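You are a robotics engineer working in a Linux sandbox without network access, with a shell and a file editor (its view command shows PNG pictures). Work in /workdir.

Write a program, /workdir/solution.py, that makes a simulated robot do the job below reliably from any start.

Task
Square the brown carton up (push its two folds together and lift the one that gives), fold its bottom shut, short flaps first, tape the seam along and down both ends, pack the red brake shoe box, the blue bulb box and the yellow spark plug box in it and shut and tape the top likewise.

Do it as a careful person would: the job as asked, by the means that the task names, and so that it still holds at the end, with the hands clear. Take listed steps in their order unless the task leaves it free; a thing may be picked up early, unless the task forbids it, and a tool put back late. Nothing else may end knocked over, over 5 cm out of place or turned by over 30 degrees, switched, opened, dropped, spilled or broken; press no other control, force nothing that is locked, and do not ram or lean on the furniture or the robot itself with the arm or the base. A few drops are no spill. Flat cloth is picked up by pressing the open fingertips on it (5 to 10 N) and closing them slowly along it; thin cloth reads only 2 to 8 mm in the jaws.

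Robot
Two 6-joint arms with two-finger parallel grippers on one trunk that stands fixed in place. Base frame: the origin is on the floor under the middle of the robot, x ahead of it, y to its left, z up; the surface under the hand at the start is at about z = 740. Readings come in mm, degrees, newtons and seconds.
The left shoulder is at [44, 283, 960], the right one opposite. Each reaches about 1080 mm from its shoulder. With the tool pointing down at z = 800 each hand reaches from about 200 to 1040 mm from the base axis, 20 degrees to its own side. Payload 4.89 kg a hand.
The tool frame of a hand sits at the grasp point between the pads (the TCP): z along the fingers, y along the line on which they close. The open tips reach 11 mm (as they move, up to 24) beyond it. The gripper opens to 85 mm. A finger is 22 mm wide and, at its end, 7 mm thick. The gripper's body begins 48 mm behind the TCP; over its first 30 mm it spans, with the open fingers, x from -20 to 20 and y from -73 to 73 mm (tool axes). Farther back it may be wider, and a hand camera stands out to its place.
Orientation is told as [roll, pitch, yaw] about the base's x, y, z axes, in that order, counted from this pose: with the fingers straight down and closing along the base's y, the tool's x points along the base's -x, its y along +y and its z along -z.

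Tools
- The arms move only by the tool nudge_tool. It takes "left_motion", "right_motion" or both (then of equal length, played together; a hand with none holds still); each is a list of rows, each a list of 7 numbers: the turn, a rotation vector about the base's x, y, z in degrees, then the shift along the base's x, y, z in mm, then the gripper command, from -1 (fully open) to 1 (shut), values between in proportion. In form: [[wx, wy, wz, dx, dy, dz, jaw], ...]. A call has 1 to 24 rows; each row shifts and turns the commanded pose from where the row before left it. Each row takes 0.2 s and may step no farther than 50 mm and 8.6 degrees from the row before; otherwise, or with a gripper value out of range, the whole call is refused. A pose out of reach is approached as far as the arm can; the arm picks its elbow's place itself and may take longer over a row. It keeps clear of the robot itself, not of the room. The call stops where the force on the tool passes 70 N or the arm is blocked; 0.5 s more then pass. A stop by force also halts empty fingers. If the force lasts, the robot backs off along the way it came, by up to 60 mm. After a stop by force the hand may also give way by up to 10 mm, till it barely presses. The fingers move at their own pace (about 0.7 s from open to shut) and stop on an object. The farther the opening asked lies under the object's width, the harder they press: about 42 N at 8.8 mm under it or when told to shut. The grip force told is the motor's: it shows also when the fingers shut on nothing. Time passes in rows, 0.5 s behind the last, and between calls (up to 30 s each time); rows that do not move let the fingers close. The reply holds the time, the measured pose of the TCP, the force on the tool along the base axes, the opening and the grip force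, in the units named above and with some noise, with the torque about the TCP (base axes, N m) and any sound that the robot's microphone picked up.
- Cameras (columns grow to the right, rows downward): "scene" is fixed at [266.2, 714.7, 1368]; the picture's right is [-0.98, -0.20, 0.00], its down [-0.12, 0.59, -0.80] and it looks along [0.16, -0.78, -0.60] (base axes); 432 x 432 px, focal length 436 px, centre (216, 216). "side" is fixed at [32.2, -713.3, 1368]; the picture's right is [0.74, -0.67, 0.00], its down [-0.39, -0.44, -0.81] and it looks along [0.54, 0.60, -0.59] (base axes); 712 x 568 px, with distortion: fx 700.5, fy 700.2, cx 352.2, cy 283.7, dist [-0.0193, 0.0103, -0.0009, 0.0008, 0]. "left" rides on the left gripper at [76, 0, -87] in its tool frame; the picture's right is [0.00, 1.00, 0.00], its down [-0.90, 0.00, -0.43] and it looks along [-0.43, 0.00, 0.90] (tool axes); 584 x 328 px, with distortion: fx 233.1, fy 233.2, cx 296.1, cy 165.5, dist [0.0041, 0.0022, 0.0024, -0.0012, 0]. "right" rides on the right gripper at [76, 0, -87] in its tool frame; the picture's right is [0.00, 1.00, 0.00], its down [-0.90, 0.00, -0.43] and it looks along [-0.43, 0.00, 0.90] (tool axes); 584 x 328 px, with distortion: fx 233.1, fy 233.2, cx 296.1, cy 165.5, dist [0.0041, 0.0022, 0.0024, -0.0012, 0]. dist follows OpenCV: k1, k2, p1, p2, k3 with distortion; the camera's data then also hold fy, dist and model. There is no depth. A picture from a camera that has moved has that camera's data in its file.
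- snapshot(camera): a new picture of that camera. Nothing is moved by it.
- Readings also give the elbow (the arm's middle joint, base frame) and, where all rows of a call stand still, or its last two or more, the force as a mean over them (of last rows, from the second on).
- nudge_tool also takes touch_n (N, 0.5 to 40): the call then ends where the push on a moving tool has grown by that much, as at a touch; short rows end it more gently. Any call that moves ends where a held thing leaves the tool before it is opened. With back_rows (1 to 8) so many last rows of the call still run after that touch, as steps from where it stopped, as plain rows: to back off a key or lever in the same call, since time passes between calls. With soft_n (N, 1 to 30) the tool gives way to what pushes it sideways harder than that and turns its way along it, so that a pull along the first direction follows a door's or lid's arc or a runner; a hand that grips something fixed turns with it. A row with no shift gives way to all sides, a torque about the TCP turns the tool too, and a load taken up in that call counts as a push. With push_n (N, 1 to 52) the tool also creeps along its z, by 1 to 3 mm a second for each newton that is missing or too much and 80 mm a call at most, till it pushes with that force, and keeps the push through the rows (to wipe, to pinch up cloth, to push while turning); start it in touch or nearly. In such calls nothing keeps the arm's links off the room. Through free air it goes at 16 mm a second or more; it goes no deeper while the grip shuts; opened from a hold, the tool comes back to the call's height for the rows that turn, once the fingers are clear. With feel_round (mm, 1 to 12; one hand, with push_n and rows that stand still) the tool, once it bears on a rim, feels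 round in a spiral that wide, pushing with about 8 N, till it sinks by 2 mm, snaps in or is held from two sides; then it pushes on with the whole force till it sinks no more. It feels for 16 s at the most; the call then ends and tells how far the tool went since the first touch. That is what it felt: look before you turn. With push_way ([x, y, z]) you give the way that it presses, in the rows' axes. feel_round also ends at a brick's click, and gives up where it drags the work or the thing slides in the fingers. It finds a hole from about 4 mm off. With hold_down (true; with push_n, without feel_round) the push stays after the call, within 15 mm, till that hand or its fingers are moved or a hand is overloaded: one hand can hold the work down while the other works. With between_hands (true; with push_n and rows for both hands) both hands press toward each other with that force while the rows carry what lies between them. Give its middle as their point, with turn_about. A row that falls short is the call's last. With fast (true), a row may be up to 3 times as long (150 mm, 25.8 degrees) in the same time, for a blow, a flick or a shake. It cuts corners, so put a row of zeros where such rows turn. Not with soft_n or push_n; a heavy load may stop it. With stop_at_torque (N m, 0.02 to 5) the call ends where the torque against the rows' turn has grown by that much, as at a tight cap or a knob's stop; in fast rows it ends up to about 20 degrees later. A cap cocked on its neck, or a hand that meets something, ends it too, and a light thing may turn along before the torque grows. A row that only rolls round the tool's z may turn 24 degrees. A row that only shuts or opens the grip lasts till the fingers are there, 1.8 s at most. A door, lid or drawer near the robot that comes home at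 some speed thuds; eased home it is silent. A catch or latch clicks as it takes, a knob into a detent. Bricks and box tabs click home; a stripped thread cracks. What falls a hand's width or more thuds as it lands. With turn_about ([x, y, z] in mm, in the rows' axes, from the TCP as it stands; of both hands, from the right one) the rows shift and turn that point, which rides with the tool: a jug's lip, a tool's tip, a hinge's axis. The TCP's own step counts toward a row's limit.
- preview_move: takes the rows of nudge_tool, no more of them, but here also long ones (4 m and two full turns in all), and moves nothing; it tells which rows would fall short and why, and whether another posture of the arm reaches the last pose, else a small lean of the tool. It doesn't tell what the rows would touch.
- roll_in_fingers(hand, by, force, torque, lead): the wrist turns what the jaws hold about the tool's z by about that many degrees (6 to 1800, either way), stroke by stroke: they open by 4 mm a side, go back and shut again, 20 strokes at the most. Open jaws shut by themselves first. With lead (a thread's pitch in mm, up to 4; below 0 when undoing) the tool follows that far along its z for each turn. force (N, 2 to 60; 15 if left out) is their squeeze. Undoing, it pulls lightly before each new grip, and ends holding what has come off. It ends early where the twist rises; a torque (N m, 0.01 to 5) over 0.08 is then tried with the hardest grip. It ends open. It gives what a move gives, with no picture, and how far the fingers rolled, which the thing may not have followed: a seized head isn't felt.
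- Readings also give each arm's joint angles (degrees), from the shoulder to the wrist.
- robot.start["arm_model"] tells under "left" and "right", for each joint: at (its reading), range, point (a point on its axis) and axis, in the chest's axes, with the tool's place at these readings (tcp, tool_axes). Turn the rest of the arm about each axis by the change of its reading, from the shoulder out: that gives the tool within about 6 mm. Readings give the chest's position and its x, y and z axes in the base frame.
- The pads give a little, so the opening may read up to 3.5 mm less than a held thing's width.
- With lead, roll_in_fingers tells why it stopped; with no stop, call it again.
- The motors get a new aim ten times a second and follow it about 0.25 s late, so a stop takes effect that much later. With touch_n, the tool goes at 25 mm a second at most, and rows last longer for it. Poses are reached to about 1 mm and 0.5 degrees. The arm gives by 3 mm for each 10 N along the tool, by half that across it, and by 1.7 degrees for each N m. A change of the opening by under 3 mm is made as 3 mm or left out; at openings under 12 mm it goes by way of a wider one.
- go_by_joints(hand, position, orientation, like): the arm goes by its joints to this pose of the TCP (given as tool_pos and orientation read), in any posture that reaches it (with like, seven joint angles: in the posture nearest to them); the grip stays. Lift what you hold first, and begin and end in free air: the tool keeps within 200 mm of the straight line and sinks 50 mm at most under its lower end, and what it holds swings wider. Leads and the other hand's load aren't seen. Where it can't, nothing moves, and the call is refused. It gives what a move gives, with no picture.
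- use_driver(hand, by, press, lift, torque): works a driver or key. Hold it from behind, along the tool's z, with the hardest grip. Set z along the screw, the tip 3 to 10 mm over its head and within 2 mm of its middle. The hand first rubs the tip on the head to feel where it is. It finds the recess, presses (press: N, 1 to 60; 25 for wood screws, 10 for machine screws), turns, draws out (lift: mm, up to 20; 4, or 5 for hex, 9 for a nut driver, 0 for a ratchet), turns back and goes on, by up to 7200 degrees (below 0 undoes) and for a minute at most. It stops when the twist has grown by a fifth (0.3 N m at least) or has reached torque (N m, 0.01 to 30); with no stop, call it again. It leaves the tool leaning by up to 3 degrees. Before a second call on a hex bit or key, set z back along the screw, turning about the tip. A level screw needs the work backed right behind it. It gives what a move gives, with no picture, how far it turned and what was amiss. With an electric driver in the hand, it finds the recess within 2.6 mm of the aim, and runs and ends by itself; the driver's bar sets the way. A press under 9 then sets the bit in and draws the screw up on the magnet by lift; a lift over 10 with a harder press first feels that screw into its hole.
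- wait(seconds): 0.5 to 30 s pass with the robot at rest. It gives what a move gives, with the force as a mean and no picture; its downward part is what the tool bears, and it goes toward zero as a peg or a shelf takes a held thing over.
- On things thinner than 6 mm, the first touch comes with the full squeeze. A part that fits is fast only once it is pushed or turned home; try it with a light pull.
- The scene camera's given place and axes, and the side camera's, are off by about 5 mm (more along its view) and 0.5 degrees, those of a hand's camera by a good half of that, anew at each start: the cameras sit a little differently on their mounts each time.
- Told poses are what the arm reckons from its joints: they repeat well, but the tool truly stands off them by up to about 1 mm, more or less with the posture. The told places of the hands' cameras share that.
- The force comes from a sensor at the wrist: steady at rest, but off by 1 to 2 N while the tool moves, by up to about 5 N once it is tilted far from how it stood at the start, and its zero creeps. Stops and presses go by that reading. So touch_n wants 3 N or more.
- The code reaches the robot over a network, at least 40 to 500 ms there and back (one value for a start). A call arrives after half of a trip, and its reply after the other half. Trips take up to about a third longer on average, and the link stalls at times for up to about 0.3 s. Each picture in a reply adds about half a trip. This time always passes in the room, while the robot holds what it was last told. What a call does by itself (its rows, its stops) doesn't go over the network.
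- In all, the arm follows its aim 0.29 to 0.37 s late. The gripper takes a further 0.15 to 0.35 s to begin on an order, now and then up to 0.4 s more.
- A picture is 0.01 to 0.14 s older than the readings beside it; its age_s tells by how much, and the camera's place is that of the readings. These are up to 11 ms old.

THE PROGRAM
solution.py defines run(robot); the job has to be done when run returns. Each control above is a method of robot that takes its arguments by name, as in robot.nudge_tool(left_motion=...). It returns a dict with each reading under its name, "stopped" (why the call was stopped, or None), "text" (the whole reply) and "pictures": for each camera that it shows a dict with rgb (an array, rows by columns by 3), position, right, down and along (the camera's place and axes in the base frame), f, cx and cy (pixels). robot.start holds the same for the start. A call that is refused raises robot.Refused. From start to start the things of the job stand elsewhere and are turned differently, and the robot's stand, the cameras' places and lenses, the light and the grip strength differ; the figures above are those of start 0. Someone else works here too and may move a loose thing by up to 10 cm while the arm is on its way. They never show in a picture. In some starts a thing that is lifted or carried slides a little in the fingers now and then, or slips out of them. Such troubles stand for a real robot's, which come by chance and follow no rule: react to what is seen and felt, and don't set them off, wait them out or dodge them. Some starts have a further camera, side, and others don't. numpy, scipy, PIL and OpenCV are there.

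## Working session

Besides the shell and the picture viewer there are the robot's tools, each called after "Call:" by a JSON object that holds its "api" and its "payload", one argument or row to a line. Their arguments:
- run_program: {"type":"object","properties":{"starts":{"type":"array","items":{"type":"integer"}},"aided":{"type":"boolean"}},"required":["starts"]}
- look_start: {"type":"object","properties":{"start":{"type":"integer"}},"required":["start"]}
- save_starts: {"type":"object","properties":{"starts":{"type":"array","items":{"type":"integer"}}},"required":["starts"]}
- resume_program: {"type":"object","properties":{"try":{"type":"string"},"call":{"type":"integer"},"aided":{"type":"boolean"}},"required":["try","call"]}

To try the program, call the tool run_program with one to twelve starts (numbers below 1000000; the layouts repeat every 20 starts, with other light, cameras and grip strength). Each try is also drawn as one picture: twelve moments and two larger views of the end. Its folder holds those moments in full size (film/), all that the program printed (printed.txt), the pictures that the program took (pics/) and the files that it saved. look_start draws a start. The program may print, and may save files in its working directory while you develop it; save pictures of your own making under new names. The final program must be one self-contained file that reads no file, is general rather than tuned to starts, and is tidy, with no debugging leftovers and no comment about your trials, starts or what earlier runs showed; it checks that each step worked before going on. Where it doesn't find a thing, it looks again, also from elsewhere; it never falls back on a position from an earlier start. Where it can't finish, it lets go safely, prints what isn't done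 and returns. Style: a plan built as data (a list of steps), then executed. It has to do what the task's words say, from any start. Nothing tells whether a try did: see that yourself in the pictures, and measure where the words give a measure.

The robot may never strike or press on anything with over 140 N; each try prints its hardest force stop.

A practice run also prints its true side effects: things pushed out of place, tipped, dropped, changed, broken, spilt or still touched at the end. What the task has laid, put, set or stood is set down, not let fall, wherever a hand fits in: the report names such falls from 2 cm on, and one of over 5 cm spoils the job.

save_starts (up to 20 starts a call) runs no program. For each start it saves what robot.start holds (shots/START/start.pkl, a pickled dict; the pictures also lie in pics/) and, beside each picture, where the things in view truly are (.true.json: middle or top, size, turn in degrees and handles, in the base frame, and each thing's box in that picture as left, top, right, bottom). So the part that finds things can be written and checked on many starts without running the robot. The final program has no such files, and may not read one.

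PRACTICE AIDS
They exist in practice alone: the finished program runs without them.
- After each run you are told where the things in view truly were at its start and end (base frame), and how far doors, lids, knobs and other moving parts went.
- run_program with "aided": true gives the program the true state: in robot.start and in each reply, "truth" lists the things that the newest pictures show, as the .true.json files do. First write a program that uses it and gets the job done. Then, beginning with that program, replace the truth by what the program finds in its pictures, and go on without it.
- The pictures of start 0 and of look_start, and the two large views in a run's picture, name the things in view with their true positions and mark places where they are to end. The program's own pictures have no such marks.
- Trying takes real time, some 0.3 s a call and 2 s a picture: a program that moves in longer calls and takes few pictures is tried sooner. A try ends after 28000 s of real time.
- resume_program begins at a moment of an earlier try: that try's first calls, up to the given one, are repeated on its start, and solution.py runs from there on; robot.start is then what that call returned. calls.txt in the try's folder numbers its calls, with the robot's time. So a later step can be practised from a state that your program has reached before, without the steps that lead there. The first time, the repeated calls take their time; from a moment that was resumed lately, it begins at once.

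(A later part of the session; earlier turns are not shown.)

View /tmp/m.png

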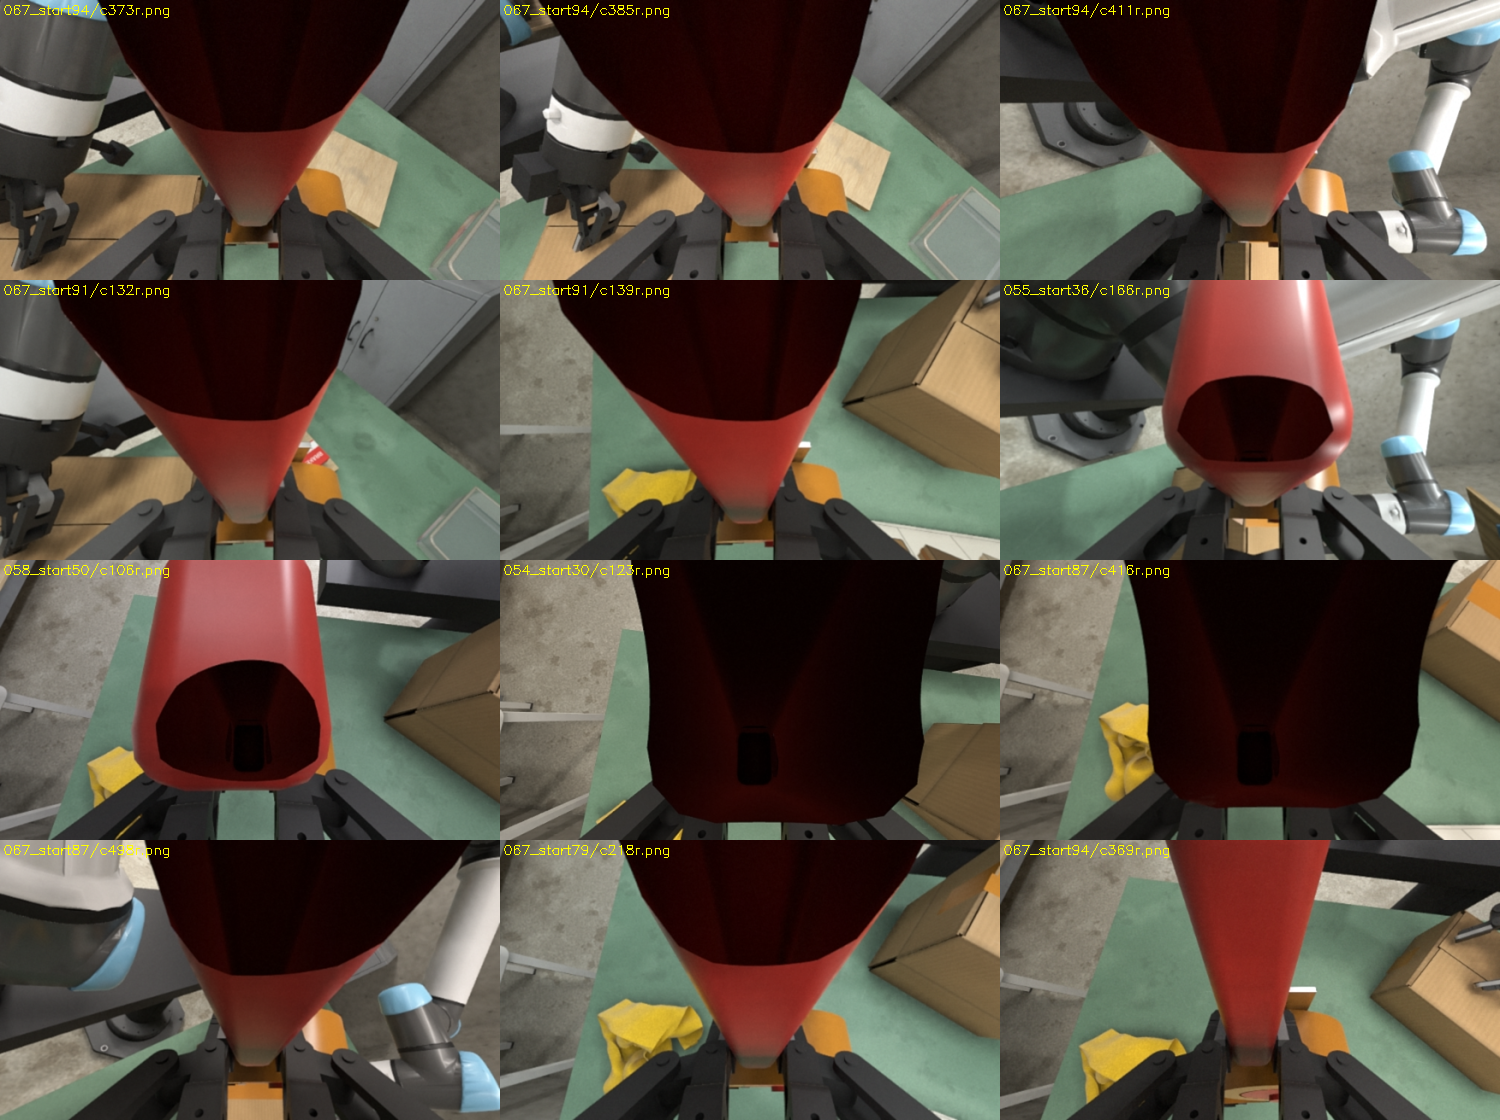

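```bash
cd /workdir; wc -l dev/*.py; cat dev/build.sh; cat dev/job.py
```

```text
    41 dev/aid.py
   139 dev/aid2.py
   235 dev/core.py
    11 dev/crop.py
    82 dev/dry.py
    31 dev/e_over.py
    15 dev/e_tape.py
    39 dev/geo.py
   599 dev/job.py
    22 dev/ld.py
   117 dev/lib.py
    34 dev/lib0.py
    13 dev/mont.py
   210 dev/motion.py
    65 dev/paths.py
   199 dev/places.py
   211 dev/sight.py
    33 dev/stats.py
    11 dev/t_box.py
    13 dev/t_cal.py
    33 dev/t_carton.py
    23 dev/t_hold.py
    10 dev/t_map.py
    15 dev/t_place.py
    32 dev/t_see.py
    12 dev/t_sur.py
    23 dev/t_things.py
    12 dev/tab.py
   490 dev/things.py
    31 dev/x1.py
    16 dev/x2.py
    17 dev/x3.py
  2834 total
#!/bin/bash
# usage: build.sh final | build.sh [statefile] < body
cd /workdir
cat dev/core.py dev/motion.py dev/sight.py dev/things.py dev/places.py dev/job.py > /tmp/base.py
if [ "$1" = final ]; then cp /tmp/base.py solution.py; else
{ cat /tmp/base.py dev/aid2.py; if [ -n "$1" ]; then echo "STATE='$(cat $1)'"; echo "resume at call $(cut -d' ' -f1 $1)" >&2; else echo "STATE=None"; fi; cat; } > solution.py; fi
python3 -m py_compile solution.py && python3 -m pyflakes solution.py 2>/dev/null | head


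# ---------------------------------------------------------------- the job

ROLLER_PUSH, DRAGGING_PUSH, HOLDING_PUSH = 7.0, 12.0, 24.0
CLEAR_HEIGHT = TABLE + 215
TRIES = 6


def survey_views(hand):
    side, y = (1, 130) if hand == 'left' else (-1, -440)
    return [view(vec(380, y, 1270), (350, y, TABLE), -X),
            view(vec(520, y - side * 40, 1200), (480, y - side * 160, TABLE), side * Y),
            view(vec(440, y - side * 110, 1200), (500, y - side * 40, TABLE), -side * Y),
            view(vec(420, y, 1270), (760, y, TABLE), -X)]


class Job(Arms):
    """The steps of the plan. Each raises Trouble where it did not work out, and may then be tried again."""

    def __init__(self, robot):
        super().__init__(robot)
        self.blocks['shelf'] = Block(pose((890, 0, 1475)), (200, 1000, 100))
        self.mounts, self.tints = {h: np.eye(4) for h in HANDS}, {}
        self.carton, self.gun, self.boxes = Carton(), Gun(), {hue: Box(hue) for hue in BOX_SIZES}
        self.held = {}
        self.turning = self.closing = self.way = None
        self.jumbled = False

    def attempt(self, step, *details):
        """Run a step once. Returns what went wrong, or None."""
        try:
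            step(self, *details)
        except (Trouble, self.robot.Refused) as trouble:
            return str(trouble)
        return None

    def do(self, name, step, *details):
        """Run a step till it works, letting go after each failure. False if it never does."""
        for _ in range(TRIES):
            trouble = self.attempt(step, *details)
            if trouble is None:
                return True
            print('Could not %s: %s.' % (name, trouble))
            if all(self.attempt(Job.let_go) for _ in range(2)):
                return False
        return False

    def let_go(self):
        """Ease off whatever the hands press on, lift them clear, and put back what they hold."""
        self.wait()
        self.aim = {h: self.pose(h) for h in HANDS}
        pressing = [h for h in HANDS if np.linalg.norm(self.force(h)) > 12 and h not in self.holding_down]
        if len(pressing) == 2:
            self.run({h: shifted(self.aim[h], -15 * Z) for h in HANDS}, step=3, touch_n=4)
        if pressing:
            self.run({h: shifted(self.aim[h], 22 * unit(self.force(h))) for h in pressing}, step=5)
        for hand in sorted(HANDS, key=lambda h: h not in self.held):
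            thing = self.held.get(hand)
            if thing and not self.holds(thing):
                thing.place = flat_pose(*(self.aim[hand] @ inv(thing.hold))[:2, 3], yaw_of(thing.place))
                self.forget(thing)
            self.lift(hand, max(CLEAR_HEIGHT, TABLE + self.carton.corners()[:, 2].max() + 20))
            if hand in self.held:
                self.put_back(thing)

    def rest(self):
        self.go(REST)

    # ------------------------------------------------------------ looking

    def snapshot(self, hand):
        return {**self.robot.snapshot(camera=hand)['pictures'][hand], 'hidden': self.in_front(hand)}

    def in_front(self, hand):
        """The hand and what it holds hide a part of its camera's picture."""
        parts, thing = hand_parts(self.width(hand)), self.held.get(hand)
        if thing:
            parts += [place(inv(thing.body @ thing.hold), points) for _, points in thing.parts]
        return [place(self.pose(hand), points) for points in parts]

    def look(self, hands):
        return [Picture(self.snapshot(h), self.tints[h], self.mounts[h]) for h in hands]

    def survey(self):
        """Look over the table from several sides, check the cameras against each other, and find the things."""
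        shots = {h: [] for h in HANDS}
        for views in zip(*map(survey_views, HANDS)):
            self.go(dict(zip(HANDS, views)))
            for h in HANDS:
                shots[h].append(self.snapshot(h))
        self.tints = {h: table_colour(np.vstack([shot['rgb'] for shot in shots[h]])) for h in HANDS}
        pictures = [Picture(shot, self.tints[h], self.mounts[h]) for h in HANDS for shot in shots[h]]
        calibrate(pictures, list(self.mounts.values()))
        for thing in (self.carton, self.gun, *self.boxes.values()):
            if not thing.spot(pictures):
                self.search(thing)
            self.blocks[thing.name] = thing
        self.carton.tell_sides(pictures)
        ground = self.blocks['ground'] = Ground(pictures, self.carton, self.gun)
        self.blocks['shelf'] = Block(pose((ground.back - 100, 0, 1475)), (200, 1000, 100))
        leaflet = Thing('leaflet', LEAFLET, 'white', (1e4, 3e5), 0.3, 90)
        if leaflet.spot(pictures):
            self.blocks['leaflet'] = Block(leaflet.place @ LEAFLET_FOOT @ pose((10, 0, 149)), (10, 210, 149))

    def search(self, thing):
        """Look for a thing all over the table with the free hands."""
        for hand in HANDS[::-1] if thing.hand == 'right' else HANDS:
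            if hand in self.held or hand in self.holding_down:
                continue
            pictures = []
            for T in survey_views(hand):
                self.go({hand: T})
                pictures += self.look([hand])
            if thing.spot(pictures, within=np.inf):
                return
        raise Trouble('the %s was not found' % thing.name)

    def close_in(self, thing, hovers, shapes=None):
        """Take hands to their poses over a thing and look at it from there; follow it if it has been moved."""
        for _ in range(4):
            goals, before = hovers(), thing.place
            self.go(goals)
            if not thing.spot(self.look(HANDS if thing is self.carton else goals), shapes=shapes):
                self.search(thing)
            elif np.max(np.divide(apart(before, thing.place), (8, 4))) < 1:
                return
        raise Trouble('the %s does not stay put' % thing.name)

    def over(self, hand, frame, height):
        """A pose for a picture from over a frame, with the hand turned as suits the arm."""
        views = [[view(place(frame, (x, y, height)), frame[:3, 3], heading(a))]
                 for x, y in ((0, 0), (-70, 0), (70, 0), (0, 70), (0, -70)) for a in range(0, 360, 45)]
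        return views[self.easiest(hand, views)][0]

    def clutter(self):
        return {name: block for name, block in self.blocks.items() if block is not self.carton}

    # ------------------------------------------------------------ handling

    def reach(self, goals, newtons=7.0):
        """Go through these poses, expecting to feel less than that force."""
        if not self.run(goals, step=5, touch_n=newtons):
            raise Trouble('something was in the way')

    def squeeze(self, hands, goals, axis):
        """Take two hands toward each other; the force that each of them then feels."""
        self.wait()
        before = [self.force(h) for h in hands]
        self.move(by_hand(hands, goals), step=5)
        return [abs((self.force(h) - f) @ axis) for h, f in zip(hands, before)]

    def holds(self, thing):
        return abs(self.width(thing.hand) - thing.width) < 5 and self.read[thing.hand + '_finger_force'] > 2.5

    def catch(self, thing, grip, lightly):
        """Go down on a thing from just over it, and shut the fingers."""
        self.move({thing.hand: backed(grip, 45)})
        if self.touch(thing.hand, grip, 9, 5) > 6:
            raise Trouble('something was in the way')
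        self.grip(thing.hand, thing.width - 3 if lightly else thing.squeeze)
        if not self.holds(thing):
            self.grip(thing.hand, thing.width + 25)
            raise Trouble('the %s was not caught' % thing.name)

    def take(self, thing):
        hand = thing.hand

        def grip(at):
            return at @ thing.body @ thing.grip

        def hover():
            twins = thing.twins(thing.place)
            thing.place = twins[self.easiest(hand, [[backed(grip(T), 100)] for T in twins])]
            self.jaw[hand] = thing.opening
            return {hand: backed(grip(thing.place), 100)}

        self.close_in(thing, hover)
        # In a light grip it swings to the better hold by its own weight.
        self.catch(thing, grip(thing.place), lightly=apart(thing.grip, thing.best_hold)[1] > 1)
        thing.hold = pose((inv(thing.place @ thing.body) @ self.aim[hand])[:3, 3], thing.best_hold[:3, :3])
        thing.home = thing.place if thing.home is None else thing.home
        self.held[hand], self.load[hand] = self.blocks.pop(thing.name), riding(thing.spheres, thing.hold)
        self.move({hand: thing.way_up()[1:4]}, step=15)
        if self.jaw[hand] != thing.squeeze:
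            self.grip(hand, thing.squeeze)
        self.move({hand: thing.way_up()[4:]}, step=15)
        self.check_hold(thing)

    def check_hold(self, thing):
        if not self.holds(thing):
            raise Trouble('the %s has slipped out of the fingers' % thing.name)
        if thing is self.gun:
            hold = seen_hold(self.look([thing.hand])[0], self.pose(thing.hand))
            error = place(hold @ inv(thing.hold), ROLLER) - ROLLER
            in_pads = (np.abs(hold - GUN_HOLD)[:3, 3] < (45, 1, 12)).all() and apart(hold, GUN_HOLD)[1] < 35
            if in_pads and np.linalg.norm(error / (12, 1, 6)) > 1:
                thing.hold = hold

    def forget(self, thing):
        """The thing is no longer in the hand."""
        self.load[thing.hand], self.blocks[thing.name] = NO_LOAD, self.held.pop(thing.hand)

    def set_down(self, thing, goal, opening):
        """Lower a held thing till it rests, at about this pose of the tool, and open the fingers."""
        self.touch(thing.hand, shifted(goal, -12 * Z), 3.5, 3)
        if not self.holds(thing):
            raise Trouble('the %s has slipped out of the fingers' % thing.name)
        self.forget(thing)
        self.grip(thing.hand, opening)

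    def put_back(self, thing):
        """Lay a thing where it was taken from; if it has turned in the fingers, the table turns it back."""
        hand, thing.place = thing.hand, thing.home
        self.go({hand: thing.way_up()[-1]})
        self.check_hold(thing)
        self.move({hand: [shifted(T, 10 * Z) for T in thing.way_up()[::-1]]}, step=15)
        self.set_down(thing, thing.way_up()[0], thing.opening)
        self.move({hand: backed(self.aim[hand], 100)}, step=20)
        thing.home = None
        thing.spot(self.look([hand]))

    # ------------------------------------------------------------ the carton

    def drag(self, goal):
        """Slide the flat carton to a place, with two fingertips pressed on its upper long wall."""
        carton = self.carton
        presses = [pose(carton.middle() + vec(30, 0, tip_length(WIDE)), rot(Z, a) @ DOWN) for a in (-90, 90)]
        ways = np.array([[carton.place @ T, goal @ T] for T in presses])
        rooms = {h: least_room({h: (ways, hand_spheres(WIDE))}, {}) for h in HANDS}
        hand = max(HANDS, key=lambda h: rooms[h].max())
        start, stop = ways[np.argmax(rooms[hand])]
        self.jaw[hand] = WIDE
        self.go({hand: shifted(start, 45 * Z)})
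        self.touch(hand, start)
        self.move({hand: [self.aim[hand]] * 6}, push_n=DRAGGING_PUSH)
        self.shift(hand, (stop - start)[:3, 3], step=5, push_n=DRAGGING_PUSH)
        carton.place, self.aim[hand] = goal, self.pose(hand)
        self.shift(hand, 100 * Z, step=20)

    def push_folds(self):
        """Push the two folds together, lift the one that gives, and bend it over till the creases have set."""
        carton, ground = self.carton, self.blocks['ground']
        goal, mirrored = squaring_place(carton, ground, self.clutter())
        hands = HANDS[::-1] if mirrored else HANDS
        low, rising = hands
        flat, first = carton.lean == FLAT, max(carton.lean - 7, FLAT)
        roomier = dragging_place(carton.place, mirrored, ground) if flat else None
        if roomier is not None:
            self.drag(roomier)

        def hands_at(angles):
            return lifting_hands(carton, goal, angles, mirrored)

        def spread(up):
            return by_hand(hands, [shifted(beside_fold(T, ground)[0], up * Z) for T in hands_at([first])[0]])

        self.jaw = {low: 60.0, rising: 50.0}
        self.close_in(carton, lambda: spread(60), [carton.shape])
        self.move(spread(35))
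        self.reach(spread(0))
        self.move(by_hand(hands, hands_at([first]) @ pose((OVERLAP + 6) * X)), step=10)
        if min(self.squeeze(hands, hands_at([first]), carton.place[:3, 0])) < 15 and flat:
            raise Trouble('the folds were not caught')
        self.turning = goal @ pose(8 * X, rot(Z, 180 * mirrored))
        carton.maybe = [(lean, carton.roll, carton.folds) for lean in LEANS]
        self.move(by_hand(hands, hands_at([*np.arange(first + 3, 61, 2), *np.arange(62, 96, 1.5)])))
        away = shifted(backed(self.aim[low], 60), -25 * goal[:3, 0])
        self.move({low: [away, shifted(away, 200 * Z)], rising: hands_at([96, 97])[:, 1]})
        self.move({rising: hands_at(np.arange(99, 138, 2))[:, 1]})
        self.wait(3.5)
        self.move({rising: hands_at(np.arange(134, 112, -4))[:, 1]})
        self.shift(rising, 50 * goal[:3, 0] + 35 * Z, step=10)
        self.shift(rising, 50 * goal[:3, 0] + 65 * Z, step=15)
        carton.place = goal @ pose(8 * X)
        carton.reshape(*carton.maybe[-1])

    def square(self):
        carton = self.carton

        def seen_square():
            self.close_in(carton, lambda: {'left': self.over('left', carton.place @ pose(carton.middle()), 430)})
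            if carton.lean == FLAT:
                carton.tell_sides(self.look(HANDS))
            return carton.lean == 90

        if not (carton.maybe and seen_square()):
            self.push_folds()
            if not seen_square():
                raise Trouble('the carton has not stayed square')
< truncated lines 332-351 >
...       raise Trouble('the carton has been moved')

    def stand(self, end):
        """Turn the carton, a quarter at a time, till it stands at its place with this end up."""
        carton = self.carton

        def best_tilt(start, goal, roll, quarter):
            tilts = np.arange(-45, 46, 15) - quarter / 2
            rooms = [carrying_room(start, goal[None], roll, quarter, t, carton.folds, self.clutter())[0] for t in tilts]
            return max(zip(np.minimum(rooms, ENOUGH) - np.abs(tilts + quarter / 2) / 10, tilts))

        for _ in range(6):
            to_go = wrap(ROLL_WITH_END_UP[end] - carton.roll)
            if not to_go and self.well_placed():
                return
            plans = []
            for quarters in ([[-90, -90], [90, 90]] if abs(to_go) > 90 else [[to_go]]):
                for rolls in (quarters, quarters + [0], [0] + quarters, [0] + quarters + [0]):
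                    for between in (self.turning, self.closing):
                        stops = [carton.place] + [between] * (len(rolls) - 1) + [self.closing]
                        legs = [(a, b, carton.roll + sum(rolls[:i]), q)
                                for i, (a, b, q) in enumerate(zip(stops, stops[1:], rolls))]
                        rooms, tilts = zip(*[best_tilt(*leg) for leg in legs])
                        plans.append((min(*rooms, 15) - 3 * len(legs), stops[1], rolls[0], tilts[0]))
            self.carry(*max(plans, key=lambda plan: plan[0])[1:])
        raise Trouble('the carton does not stand at its place')

    def carry(self, goal, quarter, tilt):
        """Clamp the carton by its end walls, roll it by `quarter` on its way to the goal, and set it down."""
        carton = self.carton
        before, after = (middle_height(carton.roll + q, carton.folds) for q in (0, quarter))
        self.jaw = {h: 70.0 for h in HANDS}
        self.close_in(carton, lambda: by_hand(HANDS, carton.place @ clamp_hover(before, tilt)))
        self.move(by_hand(HANDS, carton.place @ clamp_hands(before, tilt, 15)), step=15)
        forces = self.squeeze(HANDS, carton.place @ clamp_hands(before, tilt, -8), carton.place[:3, 0])
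        if min(forces) < 10:
            raise Trouble('the carton was not caught')
        self.move(by_hand(HANDS, carrying_hands(carton.place, goal, carton.roll, quarter, tilt, carton.folds,
                                                np.linspace(0, 1, 16))), step=20)
        clamped = min(abs(self.force(h) @ goal[:3, 0]) for h in HANDS) > 10
        shapes = [(90, wrap(carton.roll + q), carton.folds) for q in ([quarter] if clamped else [quarter, 0])]
        carton.place = goal
        carton.reshape(*shapes[0])
        self.move(by_hand(HANDS, [goal @ clamp_hands(after, tilt + quarter, g) for g in (-8, 5)]), step=4)
        self.move(by_hand(HANDS, goal @ clamp_hover(after, tilt + quarter)), step=20)
        if not carton.spot(self.look(HANDS), shapes=shapes):
            raise Trouble('the carton is not where it was set down')

    def fold(self, end, kind):
        """Fold two facing flaps in, and hold them till their creases have set."""
        carton, rest = self.carton, RESTS_AT[end, kind]
        self.stand(end)
        hands = folding_hands(carton.place, end, kind, self.clutter())
        first, second = hands

        def hands_at(angles, gap_mm=0.0, up=0.0, which=HANDS):
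            poses = by_hand(hands, [carton.rim(end) @ pose(up * Z) @ flap_hands(kind, a, gap_mm) for a in angles])
            return {h: poses[h] for h in which}

        def push(which, start, stop):
            if not start:
                self.move(hands_at([0], 20, 30, which))
                self.reach(hands_at([0], 20, 0, which))
            self.reach(hands_at(np.linspace(start, stop, 12), which=which), 25)

        self.jaw = {h: 50.0 for h in HANDS}
        self.meet_carton(lambda: {h: T[0] for h, T in hands_at([0], 20, 60).items()})
        if (end, kind) == (TOP, LONG_FLAPS):
            # The short flaps stand proud here, and a long flap would jam against their edges.
            self.jaw[second] = WIDE
            self.move({second: [carton.rim(end) @ keeping_hand(up) for up in (125, 50)]}, step=25)
            self.reach({second: carton.rim(end) @ keeping_hand(-10)}, 12)
            push([first], 0, COVERING)
            self.move({second: carton.rim(end) @ keeping_hand(125)}, step=25)
            self.jaw[second] = 50.0
            self.move(hands_at([0], 20, 60, [second]))
            push([second], 0, COVERING)
            push(hands, COVERING, PUSHED_TO[end, kind])
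        else:
            push(hands, 0, PUSHED_TO[end, kind])
        self.wait(5)
        self.move(hands_at(np.linspace(PUSHED_TO[end, kind], rest - 30, 9)), step=20)
        self.move(hands_at([rest - 30], 10, 80))
        carton.reshape(*carton.folded((end, kind), rest))
        shapes = [carton.shape] + [carton.folded((end, kind, side), 0) for side in (0, 1)]
        if not carton.spot(self.look(HANDS), shapes=shapes) or carton.folds[end, kind].min() < rest:
            raise Trouble('a flap is not folded in')

    # ------------------------------------------------------------ the tape

    def recover_gun(self):
        """After a fall, see to it that the gun lies on its plate again, about where it was taken from."""
        gun = self.gun
        for _ in range(4):
            self.close_in(gun, lambda: {'right': self.over('right', gun.place @ pose(70 * X), 330)})
            if gun.posture == ON_PLATE and np.max(np.divide(apart(gun.place, gun.home), (90, 25))) < 1:
                return
            self.fetch_gun()
        raise Trouble('the gun does not lie as it should')

    def fetch_gun(self):
        """Bring the gun home hanging in a light grip, in which it swings as it is drawn up and laid down."""
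        gun = self.gun
        ways = np.array([gun.fetching(*choice) for choice in ((0, 0), (25, 0), (0, 180))])
        tall = {name: block for name, block in self.blocks.items() if name in ('carton', 'leaflet', 'shelf')}
        room = least_room({'right': (ways[:, :, None], hand_spheres(gun.width))}, tall).min(1)
        grip, hanging, *laying = ways[np.argmax(np.minimum(room, 20))]
        self.jaw['right'] = gun.width + 30
        self.go({'right': backed(grip, 110)})
        self.catch(gun, grip, lightly=True)
        self.load['right'] = HANGING_SPHERES
        del self.blocks[gun.name]
        try:
            self.move({'right': [shifted(grip, 120 * Z), hanging]}, step=15)
            self.go({'right': shifted(laying[0], 90 * Z)})
            gun.place = gun.home
            self.move({'right': shifted(laying[0], 45 * Z)}, step=15)
            self.touch('right', shifted(laying[0], -20 * Z), 3.5, 3)
            self.move({'right': laying}, step=12)
        finally:
            self.load['right'], self.blocks[gun.name] = NO_LOAD, gun
        self.grip('right', gun.width + 14)
        self.move({'right': backed(self.aim['right'], 110)}, step=15)
        gun.reshape(ON_PLATE)

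    def hold_flaps(self, rim, hold, angles):
        """Press both long flaps shut, and the carton on the table, with two fingertips of the left hand."""
        for angle in angles:
            T, self.jaw['left'] = holding_hand(*hold, angle)
            self.move({'left': rim @ T}, step=10)
        self.hold_down('left', HOLDING_PUSH)
        if apart(self.aim['left'], rim @ T)[0] > 12:
            raise Trouble('the flaps are not under the fingers')

    def roll(self, rim, start, stop, way, lean):
        """Press the roller on and roll it along with an even push; yields each place that it gets to."""
        def roller(point, depth):
            return rim @ gun_at(*(point + depth * vec(*way)), lean) @ self.gun.hold

        def lacking():
            return ROLLER_PUSH + (self.force('right') - unloaded) @ rim[:3, :3] @ vec(way[0], 0, way[1])

        self.move({'right': roller(start, -16)}, step=20)
        self.wait()
        unloaded, opening, self.sounds = self.force('right'), self.width('right'), ''
        depth = 24 - self.touch('right', roller(start, 24), 3.5, 3)
        if depth > 22:
            raise Trouble('the roller did not meet the carton')
        self.move({'right': roller(start, depth)})
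        give = 1.0 if way[0] else 0.33
        for _ in range(6):
            if abs(lacking()) > 1.2 and self.width('right') < opening + 0.5:
                depth += give * np.clip(lacking(), -4, 4)
                self.move({'right': roller(start, depth)})
        for point in np.linspace(start, stop, int(np.linalg.norm(np.subtract(stop, start)) / 20) + 2)[1:]:
            self.move({'right': roller(point, depth)}, step=6)
            depth += np.clip(lacking() / 7, -1.5, 1.5)
            if np.linalg.norm(point - start) > 45 + 45 * self.sounds.count('rip'):
                self.move({'right': roller(point, -14)}, step=6)
                raise Trouble('no tape is heard coming off the roll')
            yield point + depth * vec(*way)

    def tape(self, end):
        """Lay one strip up the first end, along the seam and down the second end."""
        carton, gun = self.carton, self.gun

        def guide(stops):
            self.move({'right': [rim @ gun_at(*stop) @ gun.hold for stop in stops]}, step=15, turn=5)
            self.check_hold(gun)

        self.stand(end)
        if gun.home is not None:
            self.recover_gun()
        sprung, shut = carton.folded((end, LONG_FLAPS), RESTS_AT[end, LONG_FLAPS]), carton.folded(end, 90)
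        carton.maybe = [sprung, shut]
        self.jaw['left'] = WIDE
        self.meet_carton(lambda: {'left': carton.rim(end) @ shifted(holding_hand(*FIRST_HOLD, 45)[0], 60 * Z)})
        self.hold_flaps(carton.rim(end), FIRST_HOLD, (45, 55, 64, 73, 82, 91))
        self.close_in(carton, lambda: {'right': self.over('right', carton.rim(end), 280)}, [shut])
        carton.align_seam(end, *self.look(['right']))
        carton.reshape(*sprung)
        rim = carton.rim(end)
        self.take(gun)
        self.travel('right', rim @ gun_at(*GUN_ARRIVES) @ gun.hold)
        self.check_hold(gun)
        if apart(gun.hold, GUN_HOLD)[1] > 8:
            raise Trouble('the gun has turned in the fingers')
        list(self.roll(rim, *FIRST_END))
        guide(ROUND_FIRST_EDGE)
        seam = self.roll(rim, *SEAM)
        next(along for along, _ in seam if along > FIRST_HOLD_UNTIL - 5)
        carton.reshape(*shut)
        self.shift('left', 25 * Z, step=10)
        self.move({'left': shifted(backed(self.aim['left'], 120), -60 * rim[:3, 1])})
        next(along for along, _ in seam if along > SECOND_HOLD_FROM - 5)
        T, self.jaw['left'] = holding_hand(*SECOND_HOLD)
        self.travel('left', rim @ shifted(T, 50 * Z))
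        self.hold_flaps(rim, SECOND_HOLD, [90])
        rim = shifted(rim, (list(seam)[-1][1] - ON_SEAM) * Z)
        guide(ROUND_SECOND_EDGE)
        list(self.roll(rim, *SECOND_END))
        guide(GUN_LEAVES)
        self.shift('left', 60 * Z, step=15)
        self.put_back(gun)
        self.check_tape(end)

    def check_tape(self, end):
        """Look at the seam from over both ends."""
        carton = self.carton
        hands = folding_hands(carton.place, end, SHORT_FLAPS, self.clutter())
        self.jaw = {h: WIDE for h in HANDS}
        self.go(by_hand(hands, carton.rim(end) @ pose(60 * Z) @ flap_hands(SHORT_FLAPS, 0, 20)))
        pictures = self.look(HANDS)
        if not carton.spot(pictures, shapes=[carton.shape]) or min(carton.tape_seen(end, pictures)) < 0.7:
            raise Trouble('the tape does not cover the seam and both ends')
        carton.maybe = []

    # ------------------------------------------------------------ the boxes

    def pack(self, hue):
        """Set a box down at its spot. Once one has fallen in, the rest go where there is most room, or on top of it."""
        box, carton = self.boxes[hue], self.carton
        packed = [other for other in self.boxes.values() if other.name not in self.blocks]

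        def room(way):
            middles = place(carton.place @ packed_pose(hue, box.size, way), box.spheres[:, :3])
            beside = [(other.distance(middles) - box.spheres[:, 3]).min() for other in packed]
            return min([*packing_room(carton.place[None], way, self.clutter()), *beside])

        def hands():
            return carton.place @ packing_hands(hue, box.size, self.way)

        def outside():
            return carton.distance(box.place[:3, 3] + 30 * Z)

        def seen_inside():
            self.go({'left': hands()[0]})
            return box.spot(self.look(['left']), 200, [(2 * CARD, side) for side in (False, True)]) and outside() < -15

        if self.way is None or self.jumbled:
            self.way = max(range(4), key=room)
        lost_near = box.home is not None and outside() < 100
        if lost_near and seen_inside():
            self.jumbled = True
        else:
            if lost_near:
                self.search(box)
            if self.displaced():
                self.stand(TOP)
            self.take(box)
            self.meet_carton(lambda: {'left': hands()[0]})
            self.check_hold(box)
            above, between_flaps, over, down = hands()
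            self.run({'left': [between_flaps, over, shifted(down, 16 * Z)]}, step=5, touch_n=10)
            higher = (self.aim['left'] - down)[2, 3] - 16
            if higher > (40 if self.jumbled else 1):
                raise Trouble('something was in the way')
            body = carton.place @ packed_pose(hue, box.size, self.way)
            box.place = flat_pose(*body[:2, 3], yaw_of(body))
            self.set_down(box, shifted(self.aim['left'], -16 * Z), box.width + 8)
            self.move({'left': [shifted(over, higher * Z), shifted(between_flaps, higher * Z), above]}, step=20)
            if not seen_inside():
                raise Trouble('the %s is not in the carton' % box.name)
        del self.blocks[box.name]


PLAN = [('look over the table', Job.survey),
        ('square the carton up', Job.square),
        ('stand it bottom up', Job.stand, BOTTOM),
        ('fold the short bottom flaps', Job.fold, BOTTOM, SHORT_FLAPS),
        ('fold the long bottom flaps', Job.fold, BOTTOM, LONG_FLAPS),
        ('tape the bottom', Job.tape, BOTTOM),
        ('stand it upright', Job.stand, TOP),
        ('pack the red brake shoe box', Job.pack, 'red'),
        ('pack the blue bulb box', Job.pack, 'blue'),
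        ('pack the yellow spark plug box', Job.pack, 'yellow'),
        ('fold the short top flaps', Job.fold, TOP, SHORT_FLAPS),
        ('fold the long top flaps', Job.fold, TOP, LONG_FLAPS),
        ('tape the top', Job.tape, TOP),
        ('take the hands away', Job.rest)]


def run(robot):
    job = Job(robot)
    for number, entry in enumerate(PLAN):
        if not job.do(*entry):
            print('Not done: %s.' % '; '.join(name for name, *_ in PLAN[number:-1]))
            job.attempt(Job.rest)
            return
    print('The carton is packed, shut and taped.')
```

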